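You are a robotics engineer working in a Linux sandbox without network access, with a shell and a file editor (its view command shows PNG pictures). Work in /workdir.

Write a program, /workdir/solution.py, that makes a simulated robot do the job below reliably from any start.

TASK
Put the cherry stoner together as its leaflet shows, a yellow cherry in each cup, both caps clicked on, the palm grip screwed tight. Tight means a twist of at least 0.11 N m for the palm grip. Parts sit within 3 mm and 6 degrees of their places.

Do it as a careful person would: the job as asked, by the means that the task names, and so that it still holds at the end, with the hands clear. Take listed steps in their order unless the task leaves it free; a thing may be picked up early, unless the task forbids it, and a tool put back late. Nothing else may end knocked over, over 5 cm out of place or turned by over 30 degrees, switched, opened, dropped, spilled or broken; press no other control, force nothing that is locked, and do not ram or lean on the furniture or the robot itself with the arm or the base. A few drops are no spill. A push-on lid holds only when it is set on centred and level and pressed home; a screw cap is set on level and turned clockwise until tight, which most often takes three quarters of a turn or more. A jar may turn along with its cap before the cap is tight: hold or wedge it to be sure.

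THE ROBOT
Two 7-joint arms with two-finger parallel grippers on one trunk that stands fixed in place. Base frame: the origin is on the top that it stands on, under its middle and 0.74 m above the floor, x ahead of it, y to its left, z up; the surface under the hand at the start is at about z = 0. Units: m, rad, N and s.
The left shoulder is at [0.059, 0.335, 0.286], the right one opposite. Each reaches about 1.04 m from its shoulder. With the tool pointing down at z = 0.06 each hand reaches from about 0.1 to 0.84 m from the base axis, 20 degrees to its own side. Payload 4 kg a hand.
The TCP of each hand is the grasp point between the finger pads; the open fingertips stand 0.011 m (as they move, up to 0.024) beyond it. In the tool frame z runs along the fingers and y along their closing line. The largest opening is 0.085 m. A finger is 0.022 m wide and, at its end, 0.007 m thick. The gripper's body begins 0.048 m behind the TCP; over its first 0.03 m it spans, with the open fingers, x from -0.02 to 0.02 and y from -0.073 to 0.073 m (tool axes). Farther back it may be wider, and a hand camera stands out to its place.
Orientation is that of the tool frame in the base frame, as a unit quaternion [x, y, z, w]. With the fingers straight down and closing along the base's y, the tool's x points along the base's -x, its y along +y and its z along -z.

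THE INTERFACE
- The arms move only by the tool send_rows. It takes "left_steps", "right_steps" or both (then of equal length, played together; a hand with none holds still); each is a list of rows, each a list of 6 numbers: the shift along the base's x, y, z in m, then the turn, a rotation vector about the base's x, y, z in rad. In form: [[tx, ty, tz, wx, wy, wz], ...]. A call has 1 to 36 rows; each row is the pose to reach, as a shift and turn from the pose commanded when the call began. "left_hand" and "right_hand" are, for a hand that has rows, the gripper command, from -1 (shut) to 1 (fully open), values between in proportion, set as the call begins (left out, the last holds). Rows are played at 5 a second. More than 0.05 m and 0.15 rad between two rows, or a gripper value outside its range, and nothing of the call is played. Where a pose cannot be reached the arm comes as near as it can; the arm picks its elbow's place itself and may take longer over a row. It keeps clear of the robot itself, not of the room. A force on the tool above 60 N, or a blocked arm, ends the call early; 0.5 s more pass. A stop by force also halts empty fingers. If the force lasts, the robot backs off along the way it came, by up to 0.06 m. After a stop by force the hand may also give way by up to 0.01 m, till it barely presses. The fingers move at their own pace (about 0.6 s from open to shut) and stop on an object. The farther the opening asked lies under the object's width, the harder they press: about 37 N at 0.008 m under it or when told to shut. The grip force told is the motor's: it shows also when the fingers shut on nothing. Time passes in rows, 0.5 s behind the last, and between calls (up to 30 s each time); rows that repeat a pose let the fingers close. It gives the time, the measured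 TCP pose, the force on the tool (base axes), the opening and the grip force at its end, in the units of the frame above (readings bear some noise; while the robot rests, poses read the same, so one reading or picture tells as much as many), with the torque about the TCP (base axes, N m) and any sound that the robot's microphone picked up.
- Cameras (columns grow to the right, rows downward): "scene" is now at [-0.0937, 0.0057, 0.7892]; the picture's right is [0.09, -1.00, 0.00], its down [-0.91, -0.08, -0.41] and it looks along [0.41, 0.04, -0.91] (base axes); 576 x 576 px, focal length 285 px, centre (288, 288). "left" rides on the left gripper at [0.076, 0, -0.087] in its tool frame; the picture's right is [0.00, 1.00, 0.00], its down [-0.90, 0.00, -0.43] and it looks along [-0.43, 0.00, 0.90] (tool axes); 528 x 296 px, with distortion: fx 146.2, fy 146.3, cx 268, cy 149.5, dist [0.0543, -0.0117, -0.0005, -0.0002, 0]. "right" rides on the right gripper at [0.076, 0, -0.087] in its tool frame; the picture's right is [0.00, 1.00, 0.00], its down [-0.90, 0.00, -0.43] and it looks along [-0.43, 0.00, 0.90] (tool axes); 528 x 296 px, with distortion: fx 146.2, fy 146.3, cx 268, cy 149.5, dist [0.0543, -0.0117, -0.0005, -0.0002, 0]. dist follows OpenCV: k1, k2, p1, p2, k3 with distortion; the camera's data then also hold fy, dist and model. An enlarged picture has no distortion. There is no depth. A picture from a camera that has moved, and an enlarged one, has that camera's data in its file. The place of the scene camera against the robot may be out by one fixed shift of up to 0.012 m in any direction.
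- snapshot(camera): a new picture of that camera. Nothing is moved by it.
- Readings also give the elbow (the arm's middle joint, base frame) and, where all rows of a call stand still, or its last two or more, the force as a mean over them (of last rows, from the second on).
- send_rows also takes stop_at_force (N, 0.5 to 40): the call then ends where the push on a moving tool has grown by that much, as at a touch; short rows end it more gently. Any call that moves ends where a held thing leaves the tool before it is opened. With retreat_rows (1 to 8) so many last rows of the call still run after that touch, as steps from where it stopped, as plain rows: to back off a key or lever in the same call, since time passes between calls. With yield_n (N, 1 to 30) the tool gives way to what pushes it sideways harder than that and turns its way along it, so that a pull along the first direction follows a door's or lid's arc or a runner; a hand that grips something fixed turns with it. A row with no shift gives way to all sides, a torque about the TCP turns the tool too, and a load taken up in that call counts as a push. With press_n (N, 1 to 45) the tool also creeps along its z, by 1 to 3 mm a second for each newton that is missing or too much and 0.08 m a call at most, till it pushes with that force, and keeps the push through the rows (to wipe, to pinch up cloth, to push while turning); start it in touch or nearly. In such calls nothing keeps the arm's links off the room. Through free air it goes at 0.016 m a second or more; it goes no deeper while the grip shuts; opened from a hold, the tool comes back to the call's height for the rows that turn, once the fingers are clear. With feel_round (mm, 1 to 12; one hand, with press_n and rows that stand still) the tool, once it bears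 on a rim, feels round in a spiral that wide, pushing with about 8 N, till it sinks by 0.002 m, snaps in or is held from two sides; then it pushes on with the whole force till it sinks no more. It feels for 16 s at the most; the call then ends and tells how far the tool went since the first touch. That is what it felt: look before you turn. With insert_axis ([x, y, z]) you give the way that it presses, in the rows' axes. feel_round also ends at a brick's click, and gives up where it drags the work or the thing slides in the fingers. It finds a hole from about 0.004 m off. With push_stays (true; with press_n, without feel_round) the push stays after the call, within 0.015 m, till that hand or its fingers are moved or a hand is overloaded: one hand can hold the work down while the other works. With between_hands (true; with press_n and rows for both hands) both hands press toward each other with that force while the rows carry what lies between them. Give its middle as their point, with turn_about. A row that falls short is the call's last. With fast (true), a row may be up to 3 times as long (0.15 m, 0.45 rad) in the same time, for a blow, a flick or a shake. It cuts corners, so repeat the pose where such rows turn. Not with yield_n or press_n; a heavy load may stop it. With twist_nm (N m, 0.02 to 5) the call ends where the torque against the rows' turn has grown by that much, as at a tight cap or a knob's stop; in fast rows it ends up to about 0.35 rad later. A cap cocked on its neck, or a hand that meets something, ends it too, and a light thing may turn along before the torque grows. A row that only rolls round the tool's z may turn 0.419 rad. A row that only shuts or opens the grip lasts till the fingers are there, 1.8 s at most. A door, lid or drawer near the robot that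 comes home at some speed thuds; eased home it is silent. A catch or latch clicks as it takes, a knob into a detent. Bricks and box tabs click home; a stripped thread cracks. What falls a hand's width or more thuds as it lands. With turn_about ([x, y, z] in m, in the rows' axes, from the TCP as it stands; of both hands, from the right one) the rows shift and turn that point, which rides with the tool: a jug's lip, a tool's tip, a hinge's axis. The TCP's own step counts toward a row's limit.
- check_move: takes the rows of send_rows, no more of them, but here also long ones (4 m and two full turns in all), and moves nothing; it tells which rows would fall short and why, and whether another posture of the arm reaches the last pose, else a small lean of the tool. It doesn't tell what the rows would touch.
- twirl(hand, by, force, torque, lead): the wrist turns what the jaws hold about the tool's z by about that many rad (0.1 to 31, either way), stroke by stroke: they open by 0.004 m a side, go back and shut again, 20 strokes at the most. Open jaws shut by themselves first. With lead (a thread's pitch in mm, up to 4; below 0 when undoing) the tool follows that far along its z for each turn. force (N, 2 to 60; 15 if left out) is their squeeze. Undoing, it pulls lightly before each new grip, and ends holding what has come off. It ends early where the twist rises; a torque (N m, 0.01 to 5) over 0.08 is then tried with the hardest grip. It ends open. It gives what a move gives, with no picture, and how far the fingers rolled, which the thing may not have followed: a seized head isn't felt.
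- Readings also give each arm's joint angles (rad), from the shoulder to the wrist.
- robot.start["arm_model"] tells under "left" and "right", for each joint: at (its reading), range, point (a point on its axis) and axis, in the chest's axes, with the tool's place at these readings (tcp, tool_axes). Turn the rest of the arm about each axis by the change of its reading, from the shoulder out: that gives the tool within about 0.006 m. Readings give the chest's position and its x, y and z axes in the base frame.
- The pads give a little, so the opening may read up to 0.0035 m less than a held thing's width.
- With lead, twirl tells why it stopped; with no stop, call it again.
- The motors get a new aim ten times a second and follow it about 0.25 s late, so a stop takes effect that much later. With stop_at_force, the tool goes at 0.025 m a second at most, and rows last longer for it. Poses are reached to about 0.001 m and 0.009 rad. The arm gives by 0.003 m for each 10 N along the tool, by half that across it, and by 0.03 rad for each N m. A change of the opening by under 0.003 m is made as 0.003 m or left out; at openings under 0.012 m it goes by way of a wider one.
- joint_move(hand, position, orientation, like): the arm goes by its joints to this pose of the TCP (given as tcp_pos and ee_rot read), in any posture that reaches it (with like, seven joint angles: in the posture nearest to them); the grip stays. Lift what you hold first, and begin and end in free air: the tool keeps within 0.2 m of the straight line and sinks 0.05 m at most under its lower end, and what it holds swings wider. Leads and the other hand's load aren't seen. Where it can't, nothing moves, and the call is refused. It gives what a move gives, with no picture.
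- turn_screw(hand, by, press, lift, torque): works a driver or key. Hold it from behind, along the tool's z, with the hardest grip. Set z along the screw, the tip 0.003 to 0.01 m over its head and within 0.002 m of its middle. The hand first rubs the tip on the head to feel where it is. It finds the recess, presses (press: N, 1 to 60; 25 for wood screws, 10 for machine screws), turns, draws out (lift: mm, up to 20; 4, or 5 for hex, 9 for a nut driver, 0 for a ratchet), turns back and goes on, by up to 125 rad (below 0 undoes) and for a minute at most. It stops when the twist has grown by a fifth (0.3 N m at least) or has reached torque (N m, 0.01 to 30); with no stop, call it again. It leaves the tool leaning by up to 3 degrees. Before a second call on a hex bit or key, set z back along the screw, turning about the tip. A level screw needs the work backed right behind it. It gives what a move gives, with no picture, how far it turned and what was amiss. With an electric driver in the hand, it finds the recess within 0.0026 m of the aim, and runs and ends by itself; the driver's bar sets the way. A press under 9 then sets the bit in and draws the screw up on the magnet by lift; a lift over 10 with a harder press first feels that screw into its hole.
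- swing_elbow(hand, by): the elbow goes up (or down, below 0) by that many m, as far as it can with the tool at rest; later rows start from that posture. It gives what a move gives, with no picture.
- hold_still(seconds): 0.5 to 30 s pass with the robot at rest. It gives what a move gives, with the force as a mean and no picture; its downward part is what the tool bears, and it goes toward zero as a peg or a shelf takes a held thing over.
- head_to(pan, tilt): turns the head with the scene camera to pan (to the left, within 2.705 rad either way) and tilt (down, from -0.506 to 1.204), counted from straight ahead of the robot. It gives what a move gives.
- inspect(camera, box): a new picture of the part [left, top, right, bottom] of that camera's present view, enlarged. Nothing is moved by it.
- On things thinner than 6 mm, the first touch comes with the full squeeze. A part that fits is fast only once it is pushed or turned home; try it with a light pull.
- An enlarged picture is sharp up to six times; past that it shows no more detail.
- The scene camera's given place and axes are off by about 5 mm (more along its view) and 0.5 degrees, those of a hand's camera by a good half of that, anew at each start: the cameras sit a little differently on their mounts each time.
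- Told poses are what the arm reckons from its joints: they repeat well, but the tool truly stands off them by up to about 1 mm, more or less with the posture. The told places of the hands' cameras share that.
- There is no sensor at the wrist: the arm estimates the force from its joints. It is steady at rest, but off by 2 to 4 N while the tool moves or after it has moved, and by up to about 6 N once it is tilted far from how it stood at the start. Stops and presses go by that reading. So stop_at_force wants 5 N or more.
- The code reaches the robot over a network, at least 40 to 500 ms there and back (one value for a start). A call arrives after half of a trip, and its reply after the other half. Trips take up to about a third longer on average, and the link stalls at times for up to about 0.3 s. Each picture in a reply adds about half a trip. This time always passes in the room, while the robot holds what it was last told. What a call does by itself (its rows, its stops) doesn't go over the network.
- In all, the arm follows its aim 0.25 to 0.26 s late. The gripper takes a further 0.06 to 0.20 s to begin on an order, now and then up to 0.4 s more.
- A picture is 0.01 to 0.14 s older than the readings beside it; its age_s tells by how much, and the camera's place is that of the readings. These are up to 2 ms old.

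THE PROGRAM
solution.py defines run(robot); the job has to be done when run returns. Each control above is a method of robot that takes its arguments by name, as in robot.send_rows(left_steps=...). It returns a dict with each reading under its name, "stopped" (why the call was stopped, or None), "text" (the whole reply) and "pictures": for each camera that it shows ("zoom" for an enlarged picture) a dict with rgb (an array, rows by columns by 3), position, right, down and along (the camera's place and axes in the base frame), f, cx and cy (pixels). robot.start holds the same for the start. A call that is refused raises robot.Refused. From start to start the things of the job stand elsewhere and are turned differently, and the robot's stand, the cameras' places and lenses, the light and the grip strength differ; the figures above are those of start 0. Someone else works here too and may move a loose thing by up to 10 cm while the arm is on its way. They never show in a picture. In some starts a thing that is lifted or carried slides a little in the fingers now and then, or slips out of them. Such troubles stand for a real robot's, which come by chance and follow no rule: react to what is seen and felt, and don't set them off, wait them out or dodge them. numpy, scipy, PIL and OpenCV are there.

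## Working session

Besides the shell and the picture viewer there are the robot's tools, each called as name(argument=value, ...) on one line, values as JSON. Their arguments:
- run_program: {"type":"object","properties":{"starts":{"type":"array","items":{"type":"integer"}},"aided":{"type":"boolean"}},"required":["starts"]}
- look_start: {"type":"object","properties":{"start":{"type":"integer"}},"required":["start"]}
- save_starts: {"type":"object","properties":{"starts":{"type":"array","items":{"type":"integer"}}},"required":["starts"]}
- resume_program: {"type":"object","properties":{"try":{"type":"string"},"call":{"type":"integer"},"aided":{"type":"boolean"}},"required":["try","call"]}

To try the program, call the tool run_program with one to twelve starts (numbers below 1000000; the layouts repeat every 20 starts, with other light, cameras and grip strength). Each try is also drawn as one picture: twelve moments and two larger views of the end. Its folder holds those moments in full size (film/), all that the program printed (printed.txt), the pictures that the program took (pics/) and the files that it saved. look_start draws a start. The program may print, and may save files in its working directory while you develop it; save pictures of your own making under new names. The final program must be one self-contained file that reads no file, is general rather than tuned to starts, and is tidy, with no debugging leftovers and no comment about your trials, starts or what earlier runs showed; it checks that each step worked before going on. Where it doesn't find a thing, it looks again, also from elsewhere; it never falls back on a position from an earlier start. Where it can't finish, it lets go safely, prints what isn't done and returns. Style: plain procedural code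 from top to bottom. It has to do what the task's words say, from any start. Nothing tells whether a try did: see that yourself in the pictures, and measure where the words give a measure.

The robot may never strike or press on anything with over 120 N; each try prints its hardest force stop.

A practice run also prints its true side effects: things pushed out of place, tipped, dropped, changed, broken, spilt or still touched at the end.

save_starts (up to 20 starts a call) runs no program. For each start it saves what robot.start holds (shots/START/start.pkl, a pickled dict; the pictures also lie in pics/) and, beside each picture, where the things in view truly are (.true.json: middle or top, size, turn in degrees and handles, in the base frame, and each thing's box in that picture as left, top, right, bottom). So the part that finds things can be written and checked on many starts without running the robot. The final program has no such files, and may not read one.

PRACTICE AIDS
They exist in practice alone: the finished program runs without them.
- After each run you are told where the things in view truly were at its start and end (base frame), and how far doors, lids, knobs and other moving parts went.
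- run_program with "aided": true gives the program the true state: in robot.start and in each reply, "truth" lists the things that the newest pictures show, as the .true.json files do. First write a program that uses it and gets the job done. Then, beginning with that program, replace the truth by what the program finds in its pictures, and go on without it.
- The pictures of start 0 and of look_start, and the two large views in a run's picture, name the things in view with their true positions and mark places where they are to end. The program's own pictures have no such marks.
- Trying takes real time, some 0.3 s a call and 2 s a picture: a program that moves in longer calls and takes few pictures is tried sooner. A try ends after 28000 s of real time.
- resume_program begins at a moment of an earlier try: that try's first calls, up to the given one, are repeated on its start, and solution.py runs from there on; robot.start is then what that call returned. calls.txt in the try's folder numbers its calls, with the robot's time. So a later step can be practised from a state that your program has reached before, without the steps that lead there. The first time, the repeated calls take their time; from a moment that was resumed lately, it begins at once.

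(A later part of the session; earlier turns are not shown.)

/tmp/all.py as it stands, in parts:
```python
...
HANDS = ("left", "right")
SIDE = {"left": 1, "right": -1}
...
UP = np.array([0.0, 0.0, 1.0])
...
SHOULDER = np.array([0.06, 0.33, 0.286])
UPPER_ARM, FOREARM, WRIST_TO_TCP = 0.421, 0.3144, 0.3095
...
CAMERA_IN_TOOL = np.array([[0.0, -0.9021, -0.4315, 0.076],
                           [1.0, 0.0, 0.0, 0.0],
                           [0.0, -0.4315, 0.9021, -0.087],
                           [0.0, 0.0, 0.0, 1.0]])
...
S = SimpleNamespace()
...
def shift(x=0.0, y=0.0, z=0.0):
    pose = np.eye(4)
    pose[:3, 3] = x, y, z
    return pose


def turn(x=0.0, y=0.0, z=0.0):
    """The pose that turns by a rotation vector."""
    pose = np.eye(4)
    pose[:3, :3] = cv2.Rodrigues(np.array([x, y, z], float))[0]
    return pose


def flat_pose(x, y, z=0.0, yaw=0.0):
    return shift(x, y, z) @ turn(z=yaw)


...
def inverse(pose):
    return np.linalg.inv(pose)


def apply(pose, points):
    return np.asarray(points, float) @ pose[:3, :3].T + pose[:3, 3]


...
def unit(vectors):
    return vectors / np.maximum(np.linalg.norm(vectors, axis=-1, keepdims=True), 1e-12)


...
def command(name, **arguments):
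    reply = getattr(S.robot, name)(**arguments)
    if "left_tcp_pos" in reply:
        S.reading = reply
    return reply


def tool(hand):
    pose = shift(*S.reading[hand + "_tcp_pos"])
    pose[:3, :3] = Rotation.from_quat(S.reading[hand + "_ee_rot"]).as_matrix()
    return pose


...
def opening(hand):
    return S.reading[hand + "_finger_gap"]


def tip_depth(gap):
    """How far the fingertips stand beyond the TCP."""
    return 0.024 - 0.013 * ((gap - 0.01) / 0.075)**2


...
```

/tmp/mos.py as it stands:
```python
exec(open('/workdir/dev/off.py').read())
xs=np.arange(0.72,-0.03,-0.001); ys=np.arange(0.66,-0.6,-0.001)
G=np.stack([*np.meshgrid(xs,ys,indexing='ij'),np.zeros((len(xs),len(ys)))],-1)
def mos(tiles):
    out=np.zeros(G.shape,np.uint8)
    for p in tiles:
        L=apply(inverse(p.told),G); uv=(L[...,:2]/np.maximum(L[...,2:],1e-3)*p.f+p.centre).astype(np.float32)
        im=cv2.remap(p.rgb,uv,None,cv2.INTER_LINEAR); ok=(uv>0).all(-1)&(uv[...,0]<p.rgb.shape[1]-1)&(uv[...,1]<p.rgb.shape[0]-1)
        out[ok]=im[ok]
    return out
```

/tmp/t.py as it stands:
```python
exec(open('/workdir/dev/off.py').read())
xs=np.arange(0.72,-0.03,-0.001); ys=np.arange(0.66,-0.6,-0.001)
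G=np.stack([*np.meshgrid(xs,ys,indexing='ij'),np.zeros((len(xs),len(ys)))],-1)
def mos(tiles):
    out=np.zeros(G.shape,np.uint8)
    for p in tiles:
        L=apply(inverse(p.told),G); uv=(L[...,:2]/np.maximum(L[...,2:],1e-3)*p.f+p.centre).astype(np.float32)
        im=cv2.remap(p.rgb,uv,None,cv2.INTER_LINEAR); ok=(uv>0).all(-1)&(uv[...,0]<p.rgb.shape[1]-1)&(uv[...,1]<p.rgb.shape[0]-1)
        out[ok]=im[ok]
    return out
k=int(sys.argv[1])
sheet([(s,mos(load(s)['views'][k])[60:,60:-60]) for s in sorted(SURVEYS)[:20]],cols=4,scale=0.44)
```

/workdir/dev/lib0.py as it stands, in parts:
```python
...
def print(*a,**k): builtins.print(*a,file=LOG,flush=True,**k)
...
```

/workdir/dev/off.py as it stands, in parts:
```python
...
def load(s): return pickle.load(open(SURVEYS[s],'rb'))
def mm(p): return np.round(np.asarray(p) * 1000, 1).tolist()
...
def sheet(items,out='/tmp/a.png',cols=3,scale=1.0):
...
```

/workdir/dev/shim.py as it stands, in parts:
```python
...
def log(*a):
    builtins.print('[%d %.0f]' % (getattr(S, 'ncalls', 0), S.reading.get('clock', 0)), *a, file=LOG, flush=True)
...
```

View /tmp/a.png

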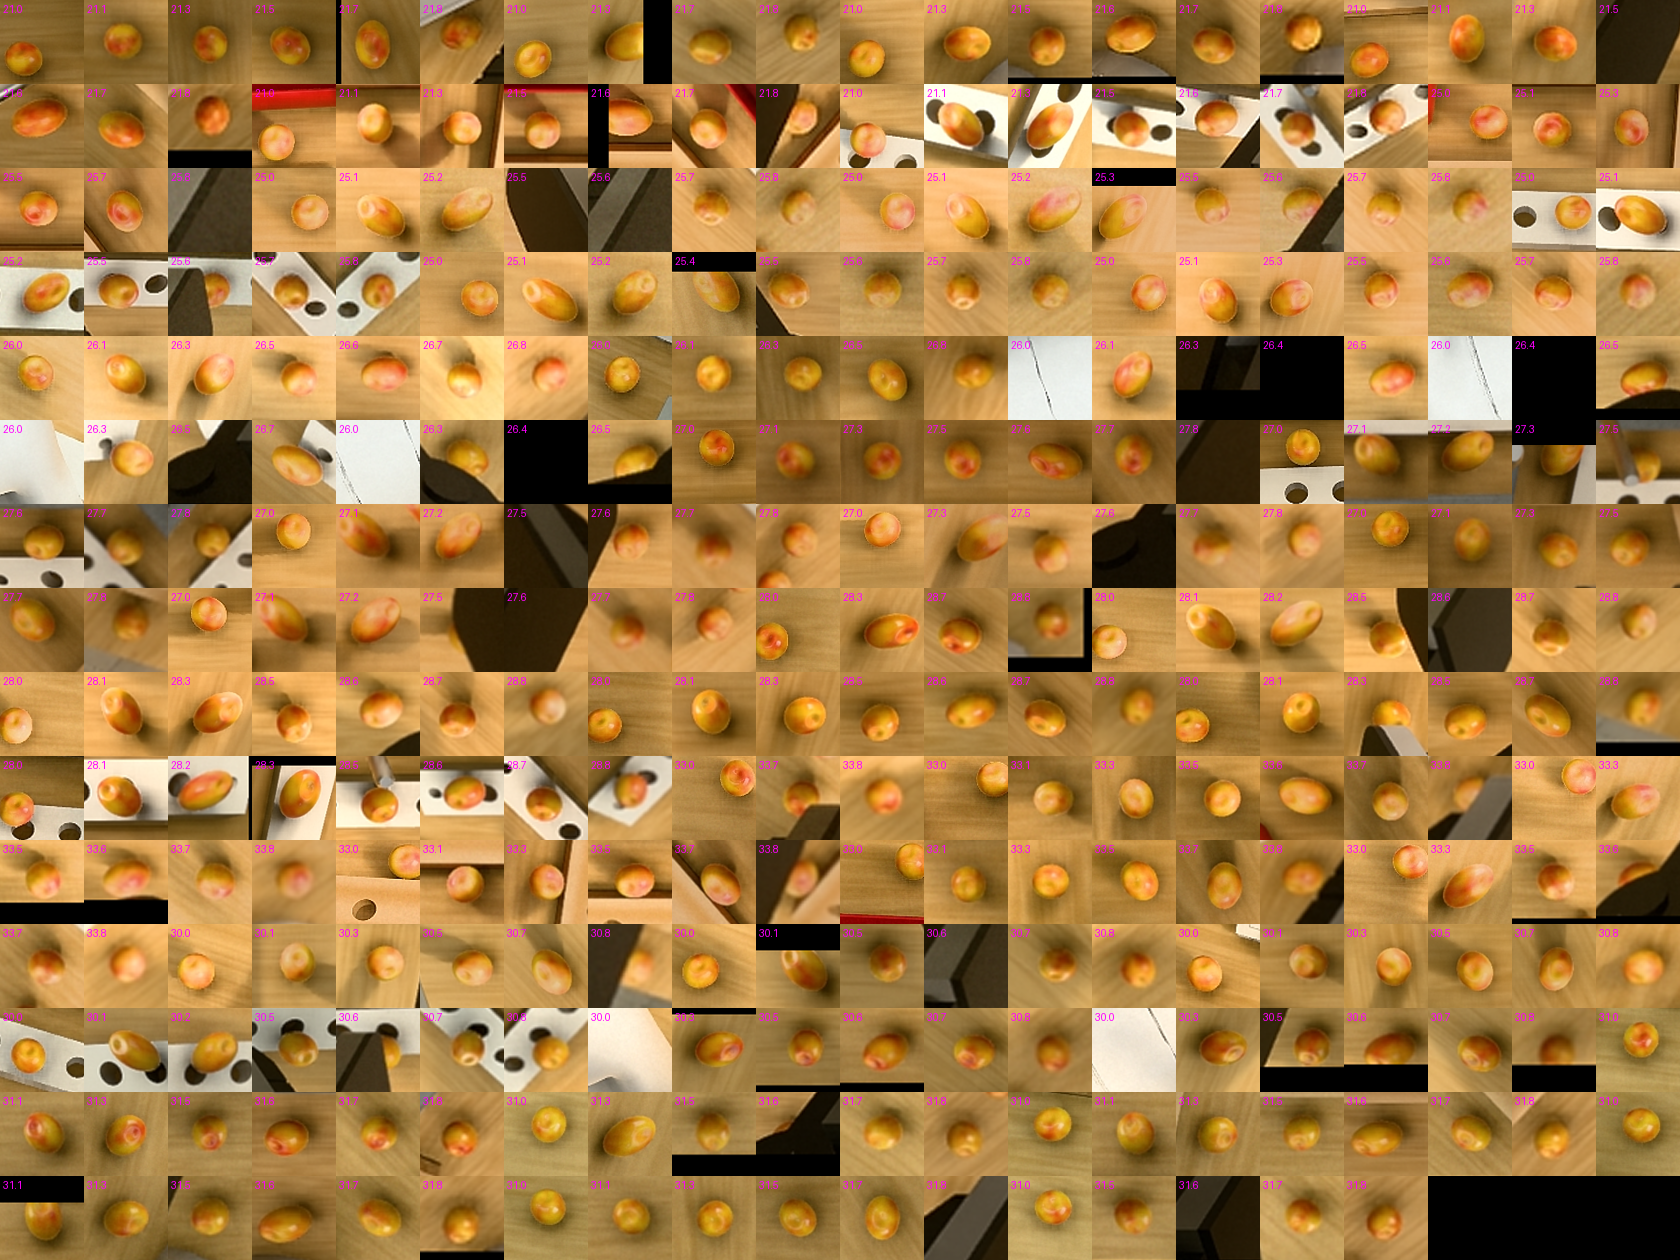

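```bash
cd /workdir && cp /tmp/mos.py /tmp/t.py && cat >> /tmp/t.py <<'E'
items=[]
for s,k in ((25,0),(25,2),(33,0),(33,8),(27,8),(26,1)):
    im=mos(load(s)['views'][k]).astype(np.float32)
    im=im[200:700,300:800] if s!=26 else im[200:700,0:500]
    L=np.log(cv2.GaussianBlur(im,(0,0),0.8)+12)
    u=L[...,0]-L[...,1]; v=L[...,1]-L[...,2]; l=L[...,1]
    ok=(u>0.05)&(v>0.25)
    items+=[(f'{s}.{k}',im/255),('u',(u-np.median(u[ok]))*3+0.5),('v',(v-np.median(v[ok]))*1.2+0.5)]
    print(s,k,np.median(u[ok]),np.median(v[ok]))
sheet(items,cols=6,scale=0.66)
E
python3 /tmp/t.py
```

```text
25 0 0.26447392 0.52523303
25 2 0.22354412 0.5111761
33 0 0.27406454 0.55646706
33 8 0.26475525 0.55533504
27 8 0.2815442 0.5735557
26 1 0.23173141 0.45813036
```

View /tmp/a.png

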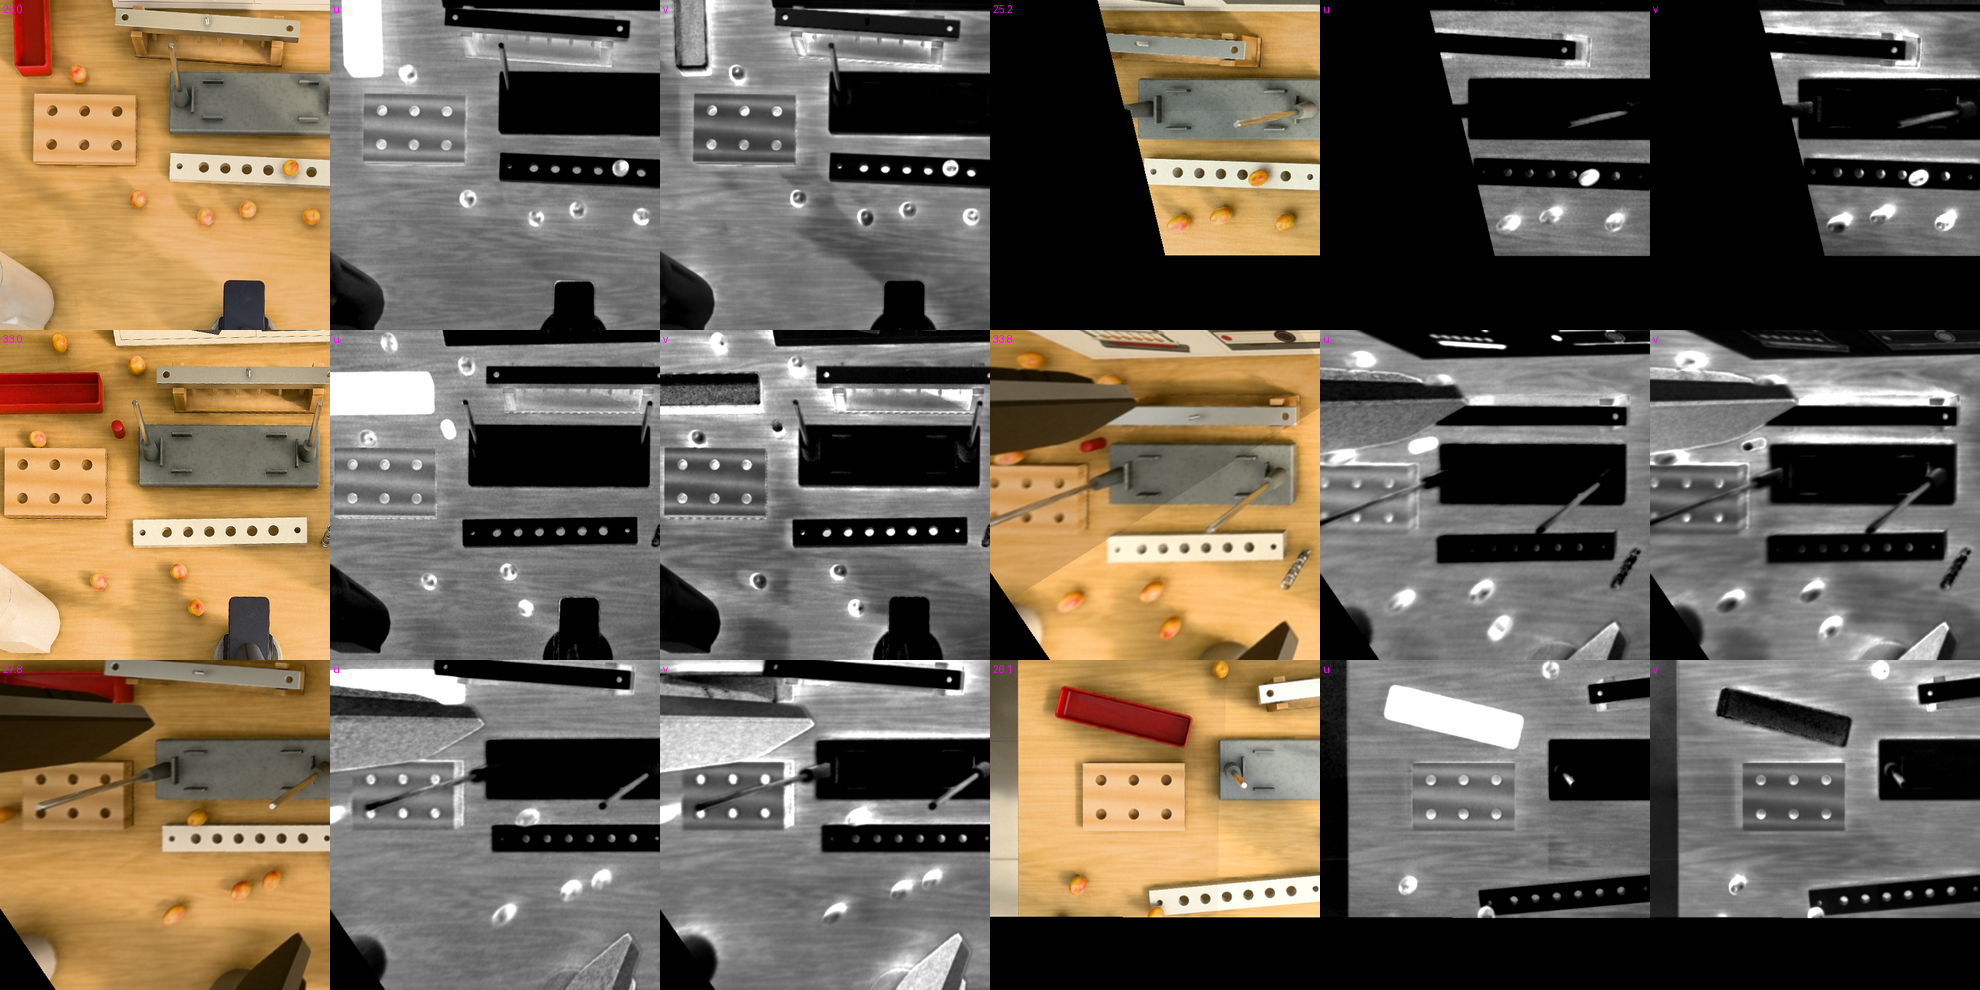

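```bash
cd /workdir && cat > src/25_shapes.py <<'E'
# ---------------------------------------------------------------- shapes

def block(x, y, z):
    """The corners of a box, from its spans in mm."""
    return np.array(list(itertools.product(x, y, z))) / 1000


def ring(radius, z, x=0.0, count=24):
    angles = np.arange(count) * 2 * np.pi / count
    return np.column_stack([x + radius * np.cos(angles), radius * np.sin(angles), np.full(count, z)]) / 1000


def rod(radius, z, x=0.0):
    return np.vstack([ring(radius, height, x) for height in z])


def ball(radius):
    return np.vstack([ring(radius * np.sin(angle), radius * (1 - np.cos(angle)))
                      for angle in np.linspace(0, np.pi, 13)])


def limb(first, second, radius):
    """A rod between two points of the base frame."""
    along = unit(second - first)
    across = unit(np.cross(along, [0.9, 0.3, 0.1]))
    circle = ring(1000 * radius, 0, count=12) @ [across, np.cross(along, across), along]
    return np.vstack([first + circle, second + circle])


def gripper_blocks(gap):
    """The gripper and the wrist, in the tool frame."""
    half, tip = 500 * gap, 1000 * tip_depth(gap)
    fingers = [block((-wide, wide), (side * half, side * (half + thick)), (back, tip - front))
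               for wide, thick, front, back in ((11, 7, 0, tip - 38), (11, 13.5, 6.5, tip - 40),
                                                (14, 22, 35, tip - 46), (18, 35, 43, -50))
               for side in (-1, 1)]
    return fingers + [block((-20, 20), (-75, 75), (-103, -48)), block((-47, 47), (-47, 47), (-350, -103)),
                      block((-56, -30), (-16, 16), (-125, -84)), block((55, 100), (-22, 22), (-125, -84)),
                      block((0, 88), (-46, 46), (-220, -125))]


TRUNK = [rod(56, (0, 60)), block((-30, 85), (-28, 28), (60, 110)), block((-45, 35), (-35, 35), (110, 600))]
TRUNK += [rod(48, (156, 340)) + [SHOULDER[0], side * SHOULDER[1], 0] for side in (-1, 1)]


def arm_pieces(hand):
    """An arm as it stands now, without its gripper."""
    elbow = np.array(S.reading[hand + "_elbow"])
    wrist = apply(tool(hand), [0, 0, -WRIST_TO_TCP])
    return [limb(SHOULDER * [1, SIDE[hand], 1], elbow, 0.075), limb(elbow, wrist, 0.06)]


E
cat > src/30_pictures.py <<'E'
# ---------------------------------------------------------------- pictures

def camera_frame(data):
    pose = shift(*data["position"])
    pose[:3, :3] = Rotation.from_matrix(np.column_stack([data["right"], data["down"], data["along"]])).as_matrix()
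    return pose


def camera_pose(picture):
    return picture.told @ S.mount[picture.camera]


def project(picture, points):
    local = apply(inverse(camera_pose(picture)), points)
    return local[..., :2] / np.maximum(local[..., 2:], 0.005) * picture.f + picture.centre


def paint(picture, pieces, grow=0):
    """Marks the pixels that these convex pieces cover."""
    mask = np.zeros(picture.rgb.shape[:2], np.uint8)
    for piece in pieces:
        if apply(inverse(camera_pose(picture)), piece)[:, 2].min() > 0.005:
            cv2.fillConvexPoly(mask, cv2.convexHull(project(picture, piece).round().astype(np.int32)), 1)
    return cv2.dilate(mask, np.ones((2 * grow + 1, 2 * grow + 1), np.uint8)) > 0


def develop(picture, robot_pieces):
    """Adds where the robot is not in the way, and brightness and tints as against the wooden top."""
    picture.clear = ~paint(picture, robot_pieces, 4)
    red, green, blue = cv2.split(np.log(cv2.GaussianBlur(picture.rgb.astype(np.float32), (0, 0), 0.8) + 12))
    tints = np.dstack([green, red - green, green - blue])
    wood = picture.clear & (np.abs(tints - [4.9, 0.27, 0.6]) < [0.8, 0.17, 0.3]).all(-1)
    if wood.mean() > 0.05:
        S.wood[picture.camera] = np.median(tints[wood][::7], axis=0)
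    picture.wood = S.wood[picture.camera]
    picture.tints = (tints - picture.wood).astype(np.float32)
    return picture


def enlarge(camera, box):
    data = command("inspect", camera=camera, box=[int(edge) for edge in box])["pictures"]["zoom"]
    picture = SimpleNamespace(camera=camera, rgb=np.asarray(data["rgb"]), told=camera_frame(data), f=data["f"],
                              centre=np.array([data["cx"], data["cy"]]) - 0.5)
    pieces = list(TRUNK)
    for hand in HANDS:
        pieces += arm_pieces(hand) + [apply(tool(hand), piece) for piece in gripper_blocks(opening(hand))]
    return develop(picture, pieces)


def photograph(camera, points):
    """A list with one enlarged picture that takes in these points, or none if they are out of view."""
    lens = S.lens[camera]
    told = camera_frame(lens) if camera == "scene" else tool(camera) @ CAMERA_IN_TOOL
    local = apply(inverse(told @ S.mount[camera]), points)
    rays = np.clip(local[:, :2] / np.maximum(local[:, 2:], 0.01), -1.6, 1.6)
    square = (rays**2).sum(1, keepdims=True)
    k1, k2 = lens.get("dist", (0, 0))[:2]
    pixels = rays * (1 + k1 * square + k2 * square**2) * lens["f"] + [lens["cx"], lens["cy"]]
    size = np.shape(lens["rgb"])[1::-1]
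    low, high = np.clip(pixels.min(0), 0, size), np.clip(pixels.max(0) + 1, 0, size)
    return [enlarge(camera, [*low, *high])] if (high - low).min() > 12 else []


def grid(low, high, step):
    """A patch of the table: rows run along x, columns along y."""
    low = np.asarray(low[:2], float)
    return SimpleNamespace(low=low, step=step, shape=tuple(((high[:2] - low) / step).astype(int) + 1))


def from_above(picture, image, area, height):
    """What an image holds where the points of a level patch appear in it; 0 outside of it."""
    view = inverse(camera_pose(picture))[:3] @ np.array(
        [[0, area.step, area.low[0]], [area.step, 0, area.low[1]], [0, 0, height], [0, 0, 1]])
    lens = np.array([[picture.f, 0, picture.centre[0]], [0, picture.f, picture.centre[1]], [0, 0, 1]])
    return cv2.warpPerspective(image.astype(np.float32), lens @ view, area.shape[::-1],
                               flags=cv2.INTER_LINEAR | cv2.WARP_INVERSE_MAP)


def ramp(values, zero, one):
    return np.clip((values - zero) / (one - zero), 0, 1)


# ---------------------------------------------------------------- calibration on the wood grain

def grain_map(pictures, area):
    """The table's grain as seen from one place, and where it is bare wood."""
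    grain, bare = np.zeros(area.shape, np.float32), np.zeros(area.shape, bool)
    for picture in pictures:
        wood = picture.clear & (np.abs(picture.tints) < [0.8, 0.1, 0.2]).all(-1)
        light = from_above(picture, picture.tints @ [2, 0, -1], area, 0)
        detail = cv2.GaussianBlur(light, (0, 0), 0.9) - cv2.GaussianBlur(light, (0, 0), 2.6)
        good = (from_above(picture, wood, area, 0) > 0.99) & (np.abs(detail) < 0.09)
        good = cv2.erode(good.astype(np.uint8), np.ones((9, 9), np.uint8)) > 0
        grain[good] = detail[good]
        bare |= good
    return grain, cv2.blur(bare.astype(np.float32), (36, 36)) > 0.93


def match_grain(first, second, area, reach):
    """Pairs of table points that show the same grain in two maps, with a weight matrix for each."""
    half = 18
    both = first[1] & second[1]
    edge = half + reach
    pairs = []
    for i, j in itertools.product(*(range(edge, size - edge, 28) for size in area.shape)):
        if not both[i, j]:
            continue
        score = cv2.matchTemplate(second[0][i - edge:i + edge, j - edge:j + edge],
                                  first[0][i - half:i + half, j - half:j + half], cv2.TM_CCOEFF_NORMED)
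        k, m = np.unravel_index(score.argmax(), score.shape)
        if score[k, m] < 0.55 or not (0 < k < 2 * reach and 0 < m < 2 * reach):
            continue
        top = score[k - 1:k + 2, m - 1:m + 2].astype(float)
        skew = (top[0, 2] + top[2, 0] - top[0, 0] - top[2, 2]) / 4
        sharpness = np.array([[top[:, 1] @ [-1, 2, -1], skew], [skew, top[1] @ [-1, 2, -1]]])
        if np.linalg.eigvalsh(sharpness)[0] > 0.001:
            peak = np.linalg.solve(sharpness, [top[2, 1] - top[0, 1], top[1, 2] - top[1, 0]]) / 2
            spots = np.array([[i, j], [i + k - reach, j + m - reach] + peak]) * area.step + area.low
            pairs.append((*spots, np.linalg.cholesky(np.linalg.inv(np.linalg.inv(sharpness) / 20 + np.eye(2)))))
    return [np.array(column) for column in zip(*pairs)]


def calibrate(views, area):
    """Corrects how the three cameras sit, so that all views agree on the grain."""
    cameras = list(S.mount)
    spread = np.array([[0.012] * 3 + [0.01] * 3 if camera == "scene" else [0.003] * 3 + [0.005] * 3
                       for camera in cameras]).ravel()

    def mounts(values):
        return {camera: shift(*six[:3]) @ turn(*six[3:]) for camera, six in zip(cameras, values.reshape(-1, 6))}

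    def rays(view, spots):
        return apply(inverse(camera_pose(view[0])), np.column_stack([spots, np.zeros(len(spots))]))

    def landing(view, directions, mount):
        pose = view[0].told @ mount[view[0].camera]
        directions = directions @ pose[:3, :3].T
        return pose[:2, 3] - directions[:, :2] * pose[2, 3] / directions[:, 2:]

    def misfit(values, links):
        mount = mounts(values)
        gaps = [np.einsum("ni,nij->nj", landing(a, rays_a, mount) - landing(b, rays_b, mount), weights).ravel()
                for a, rays_a, b, rays_b, weights in links]
        return np.concatenate([1000 * gap for gap in gaps] + [values / spread])

    values = np.zeros(len(spread))
    for reach in (30, 6, 3):
        maps = [grain_map(view, area) for view in views]
        links = []
        for (a, map_a), (b, map_b) in itertools.combinations(zip(views, maps), 2):
            pairs = match_grain(map_a, map_b, area, reach)
            if pairs:
                links.append((a, rays(a, pairs[0]), b, rays(b, pairs[1]), pairs[2]))
        result = least_squares(misfit, values, args=(links,), loss="soft_l1", f_scale=0.3, x_scale=0.001, max_nfev=30)
        values = result.x
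        S.mount = mounts(values)
    return np.median(np.abs(result.fun)), len(result.fun) // 2


E
cat >> dev/off.py <<'E'
def elbow_for(hand,pose,sw=0.2):
    m=np.array([1,SIDE[hand],1]); span=(pose[:3,3]-WRIST_TO_TCP*pose[:3,2])*m-SHOULDER; L=np.linalg.norm(span); a=span/L
    o=unit(np.cross(UP,a)); h=np.cos(sw)*np.cross(a,o)+np.sin(sw)*o; c=(UPPER_ARM**2+L*L-FOREARM**2)/(2*UPPER_ARM*L)
    return (SHOULDER+UPPER_ARM*(c*a+np.sqrt(1-c*c)*h))*m
def survey(s,cal=True):
    d=load(s); S.mount={c:np.eye(4) for c in ('scene','left','right')}; S.wood={c:np.array([4.9,.27,.55]) for c in S.mount}
    if cal: S.mount=pickle.load(open(f'/tmp/mount{s}.pkl','rb'))
    for v in d['views']:
        for p in v:
            pieces=list(TRUNK)
            for h,(T,g) in p.grippers.items():
                e=elbow_for(h,T); pieces+=[limb(SHOULDER*[1,SIDE[h],1],e,0.075),limb(e,apply(T,[0,0,-WRIST_TO_TCP]),0.06)]+[apply(T,b) for b in gripper_blocks(g)]
            develop(p,pieces)
    return d['views']
def six(M): return np.r_[M[:3,3],Rotation.from_matrix(M[:3,:3]).as_rotvec()]*1000
E
cat > /tmp/cal.py <<'E'
exec(open('/workdir/dev/off.py').read())
np.set_printoptions(precision=1)
for s in map(int,sys.argv[1:]):
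    V=survey(s,False); t=time.time(); A=grid(np.array([0.03,-0.55]),np.array([0.66,0.6]),0.001)
    r=calibrate(V,A); pickle.dump(S.mount,open(f'/tmp/mount{s}.pkl','wb')); M=dict(S.mount); t=time.time()-t
    print(s,'%.2f'%r[0],r[1],'%.1fs'%t,*[six(M[c]) for c in M],flush=True)
E
export OMP_NUM_THREADS=1 OPENBLAS_NUM_THREADS=1; (python3 /tmp/cal.py 20 21 22 23 24 25 26 27 28 29 46 & python3 /tmp/cal.py 30 31 32 33 34 35 36 37 38 39; wait) | sort
```

```text
20 0.13 2153 3.8s [-9.3  3.8 -2.9  1.  -6.6  9.9] [ 0.2 -2.  -2.8  2.5  5.1  3.7] [-2.1 -0.9  5.8  3.9 -3.9  4.2]
21 0.10 1059 2.9s [ 3.6 -3.2 -1.7  7.1  8.5 -0.5] [ 1.8 -0.7  0.1  1.1  0.8 -2.3] [-1.2  2.6  2.8 -6.8  1.9 -5.6]
22 0.12 2106 3.8s [-2.7  9.8 -2.8  3.1  1.1  3.8] [ 2.3 -1.   3.8 -1.9 -4.5  6.6] [ 2.6 -2.5 -0.9  2.4  1.3  4.1]
23 0.18 1358 3.4s [  5.2   3.7  -3.  -10.4   6.1   4.9] [-1.3 -2.2 -1.9  4.5  6.5 -3.4] [-1.3 -0.1  0.2 -4.4  3.4 -3.8]
24 0.11 1826 3.7s [-1.8  2.6  7.4  3.9 -5.4 -1.8] [ 2.   0.3  5.4 -1.6  1.3  0.7] [-1.1  0.2  3.9  1.7  1.5 -5.3]
25 0.15 1736 3.7s [ -4.4   4.7   8.5   6.9 -10.8  -9.6] [ 1.8 -0.  -4.6 -0.5  1.4  1.4] [-2.2  1.6 -0.3 -1.   1.2 -0.7]
26 0.15 2168 4.0s [ 3.6  4.1 -1.2 -0.8  1.5  2.7] [-1.6  1.6  0.2  2.3  0.4 -0.3] [-1.6  1.4 -1.8  0.3 -0.5 -7.4]
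27 0.15 1573 3.7s [ -4.7  10.6 -10.5  -0.3   4.9  -2.5] [ 0.8 -0.8  9.2 -1.2 -3.6  1.1] [ 2.9  3.2 -2.6 -1.8 -5.5  5.9]
28 0.17 975 3.0s [11.7 -3.6  1.5  5.1  7.8 -2.4] [-0.  -2.   5.4  3.8  1.3 -1.8] [ 1.3  3.2 -2.3 -1.7 -1.   3.7]
29 0.14 1624 3.3s [11.5  3.5 -5.7 -1.7  1.5  4. ] [ 0.3 -1.9  3.2 -5.7  1.4 -5.9] [-0.8  0.1 -2.2  0.2  4.8 -0. ]
30 0.11 1580 3.5s [ 3.3  0.6 -4.2  4.5  7.1 -5.7] [-1.7 -1.7 -3.7 -6.6 -4.5  1. ] [-2.2 -2.  -0.2 -0.6  0.1 -4.7]
31 0.13 1760 3.4s [-1.8  1.3 -0.4 -6.6 -1.1  2.6] [-0.2 -0.2 -1.9 -2.8 -1.   0.1] [ 2.1 -0.7  2.7  1.7 -1.1  1.6]
32 0.15 1991 3.8s [-4.1  6.1  8.6 -1.3  2.  -2.2] [ 1.3 -0.2  0.5  5.2  1.8  1.1] [-3.1 -1.3  5.7 -0.1 -5.6  8.7]
33 0.16 1174 3.1s [-11.4   7.3  -5.2  -6.2  -6.1  -3.7] [-1.1  1.1 -2.6  3.5 -1.1 -3. ] [-0.4  0.7 -0.2 -0.3 -0.4 -2.3]
34 0.19 1062 3.3s [ -0.    9.5 -10.9   1.   -1.5   6. ] [-4.2 -1.9 -5.1  6.8 -4.2 -1.1] [-2.9 -0.2  2.8  1.5 -2.9  2.6]
35 0.12 937 3.1s [-2.4 -4.9  4.5  0.7  0.5  6.3] [ 1.4 -1.   0.7  5.3 -6.   2.5] [-1.6  0.3 -2.7 -0.7  1.3 -2.3]
36 0.16 1277 3.4s [-9.9  2.5  2.4 -3.9 10.   6.5] [ 5.8 -1.2  8.3  3.3 -3.3  1.5] [ 2.9  1.3 -1.7 -0.2  4.6  0. ]
37 0.15 1470 3.6s [-8.8 -0.8 11.5  5.  -2.5 -6.7] [ 0.7 -0.4  1.6  2.4  3.1 -1.9] [-1.  -1.4 -4.1 -1.9  0.2  0.4]
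38 0.15 554 2.8s [ 6.9  8.4 -2.5 -8.2  6.4  1. ] [-0.4 -0.2  1.4  2.9  1.2  4. ] [-2.  -0.9 -9.1 -0.6  1.2  4.9]
39 0.18 1150 3.3s [ -2.5  -3.6  11.6  -0.4 -14.1  -9.6] [-0.4 -3.  -0.3 -3.3 -1.5 -1. ] [-0.3 -0.6  2.1 -1.2 -2.9 -3.4]
46 0.13 1127 2.8s [ 2.1  4.8 -7.1  0.8  5.6 -0.7] [ 2.3  0.8 -4.1 -1.  -4.6  4.1] [ 1.7  0.2 -4.   1.   2.4  5. ]
```

```bash
cd /workdir && cat >> dev/off.py <<'E'
def wire(p,pieces,col=(0,255,0),scale=1,img=None):
    im=cv2.resize(p.rgb,None,fx=scale,fy=scale,interpolation=cv2.INTER_CUBIC) if img is None else img
    for q in pieces:
        if apply(inverse(camera_pose(p)),q)[:,2].min()<0.005: continue
        uv=(project(p,q)+0.5)*scale-0.5
        cv2.polylines(im,[cv2.convexHull((uv*16).round().astype(np.int32))],True,col,1,cv2.LINE_AA,4)
    return im
def cropat(p,im,pts,scale,m=10):
    uv=project(p,pts)*scale; lo=np.maximum(uv.min(0).astype(int)-m,0); hi=np.minimum(uv.max(0).astype(int)+m,im.shape[1::-1])
    return im[lo[1]:hi[1],lo[0]:hi[0]] if (hi-lo).min()>30 and np.prod(hi-lo)>0.6*np.prod(np.ptp(uv,axis=0)) else None
def tpose(t): return flat_pose(*t['centre'][:2],t['centre'][2]-t['size'][2]/2,np.radians(t['yaw']))
E
cat > /tmp/t.py <<'E'
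exec(open('/workdir/dev/off.py').read())
items=[]
for s in (24,36):
  V=survey(s)
  for v in V:
    for p in v:
        P=flat_pose(0.473,-0.02,0,-np.pi/2)
        pcs=[apply(P,block((-110,110),(-22,22),(0,46)))]
        c=cropat(p,wire(p,[],scale=2),pcs[0],2,20)
        if c is not None: items.append((s,c))
        pcs=TRUNK[:2]
        c=cropat(p,wire(p,TRUNK,scale=1.5),np.vstack(pcs),1.5,40)
        if c is not None and s==24: items.append((s,c))
print(len(items))
sheet(items[:12],cols=3,scale=0.8)
E
python3 /tmp/t.py
```

```text
20
```

View /tmp/a.png

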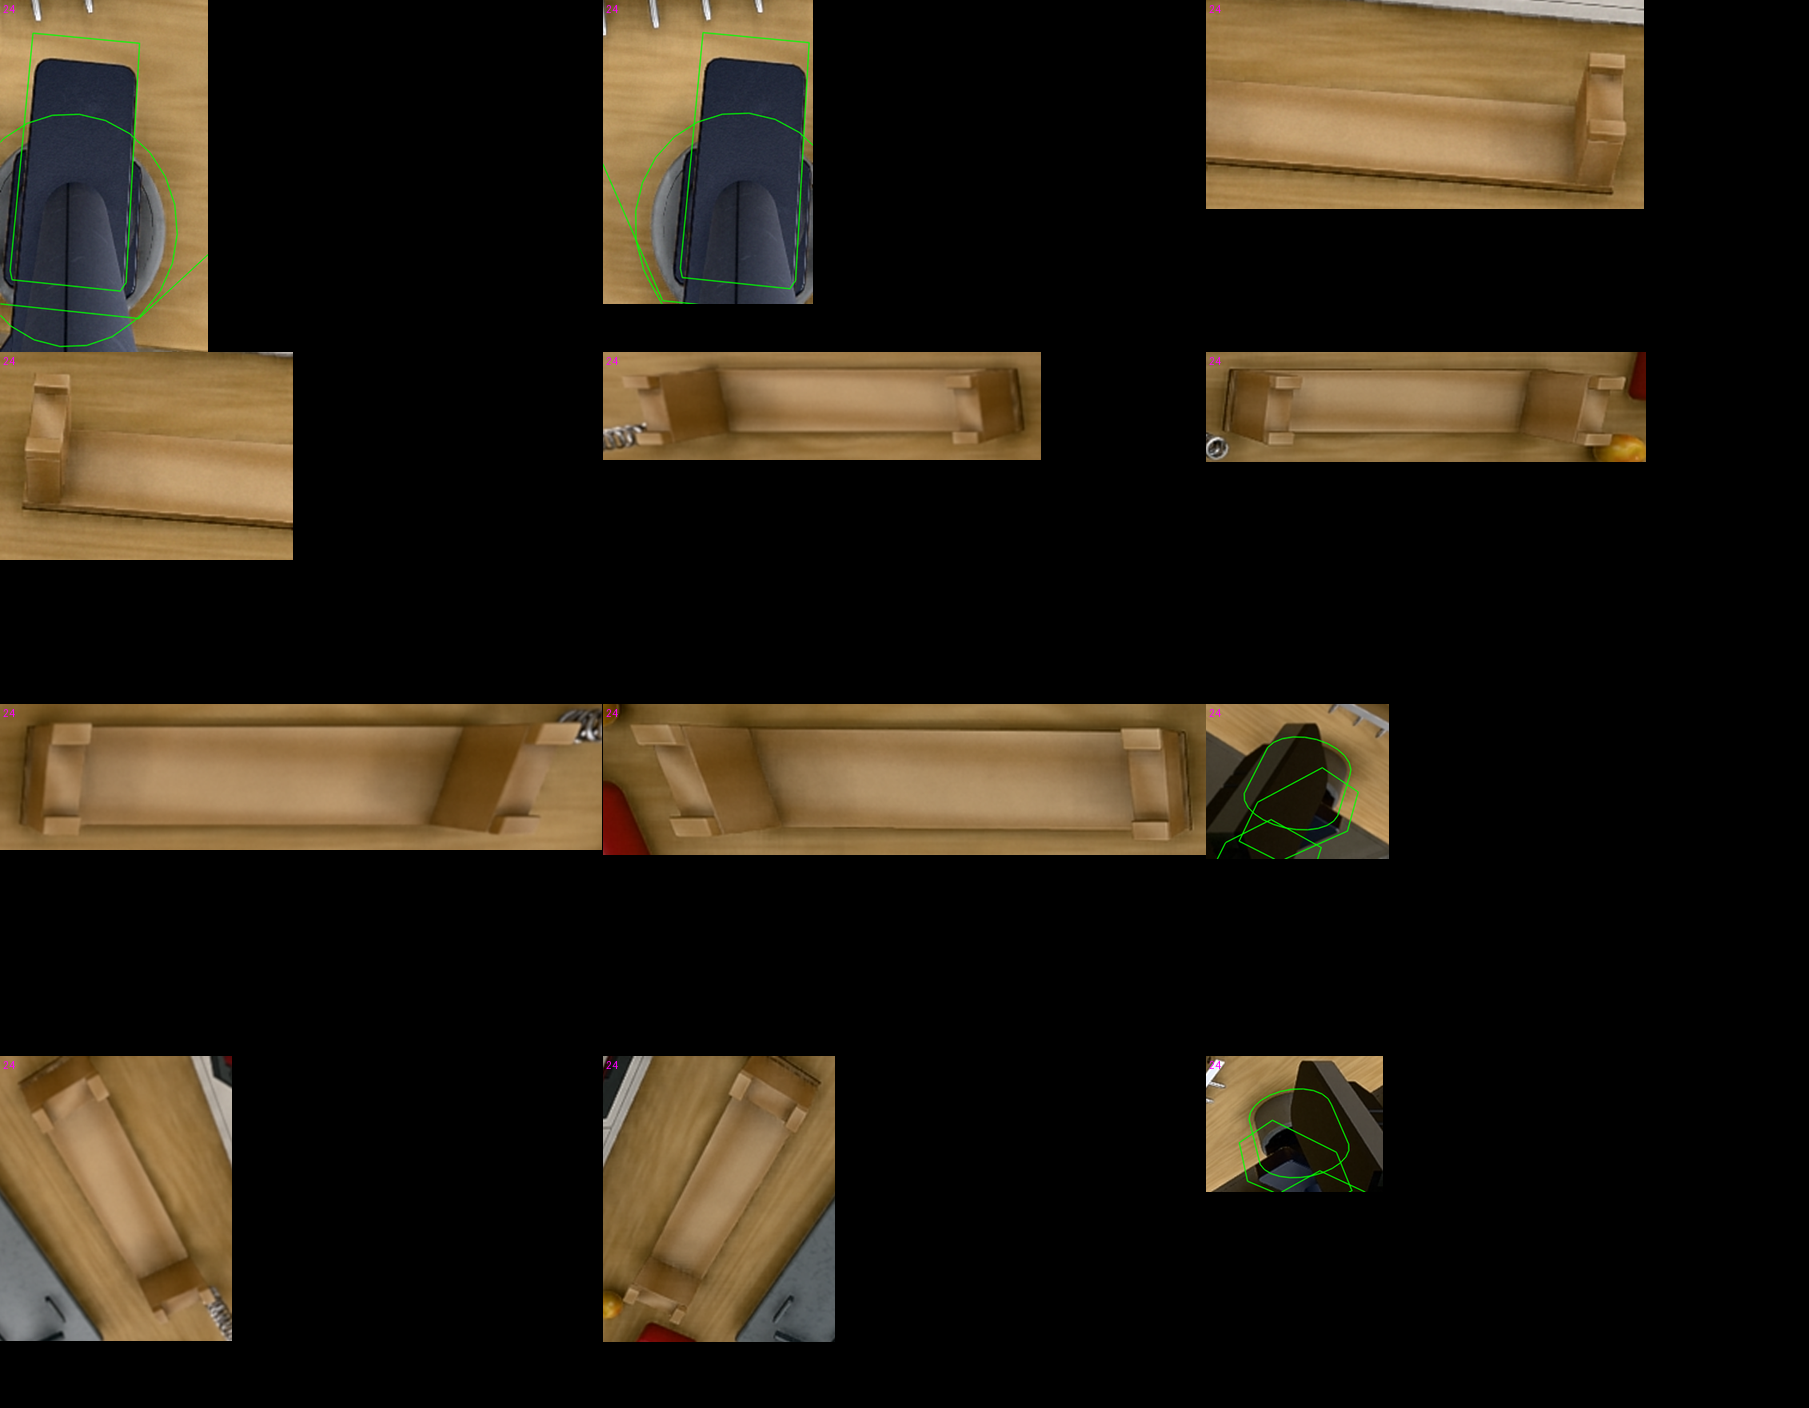

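```bash
cd /workdir && cat > /tmp/t.py <<'E'
exec(open('/workdir/dev/off.py').read())
S.mount={c:np.eye(4) for c in ('scene','left','right')}
def conv(z): return SimpleNamespace(camera='left',rgb=z['rgb'],told=camera_frame(z),f=z['f'],centre=np.array([z['cx'],z['cy']])-.5)
P=pickle.load(open('runs/005_start7/pics.pkl','rb')); p=conv(P['hand0_0.085'])
T=[rod(50, (0, 25)), block((-35, 35), (-35, 35), (25, 70)), block((-30, 75), (-25, 25), (70, 80)), block((-30, 25), (-22, 22), (80, 300))]+TRUNK[3:]
items=[('side',wire(p,T,scale=3)[:750,:800]),('side',np.clip(wire(p,[],scale=3)[:750,:800].astype(int)*2.2,0,255).astype(np.uint8))]
Q=pickle.load(open('runs/004_start0/pics.pkl','rb'))
B=flat_pose(0.358,-0.02,0,-np.pi/2)
pcs=[block((-135,135),(-45,45),(12,12))]+[block((a*55,a*85),(b*25,b*28),(12,20)) for a in(-1,1) for b in(-1,1)]+[block((a*98,a*101),(-17,17),(12,20)) for a in (-1,1)]+[rod(9.5,(12,44),a*115) for a in(-1,1)]+[rod(4,(44,136),a*115) for a in(-1,1)]
for n in('base2','base1','postR2','postR3'):
    items.append((n,wire(conv(Q[n]),[apply(B,q) for q in pcs],scale=1.5)))
sheet(items,cols=2)
E
python3 /tmp/t.py
```

```text
(no output)
```

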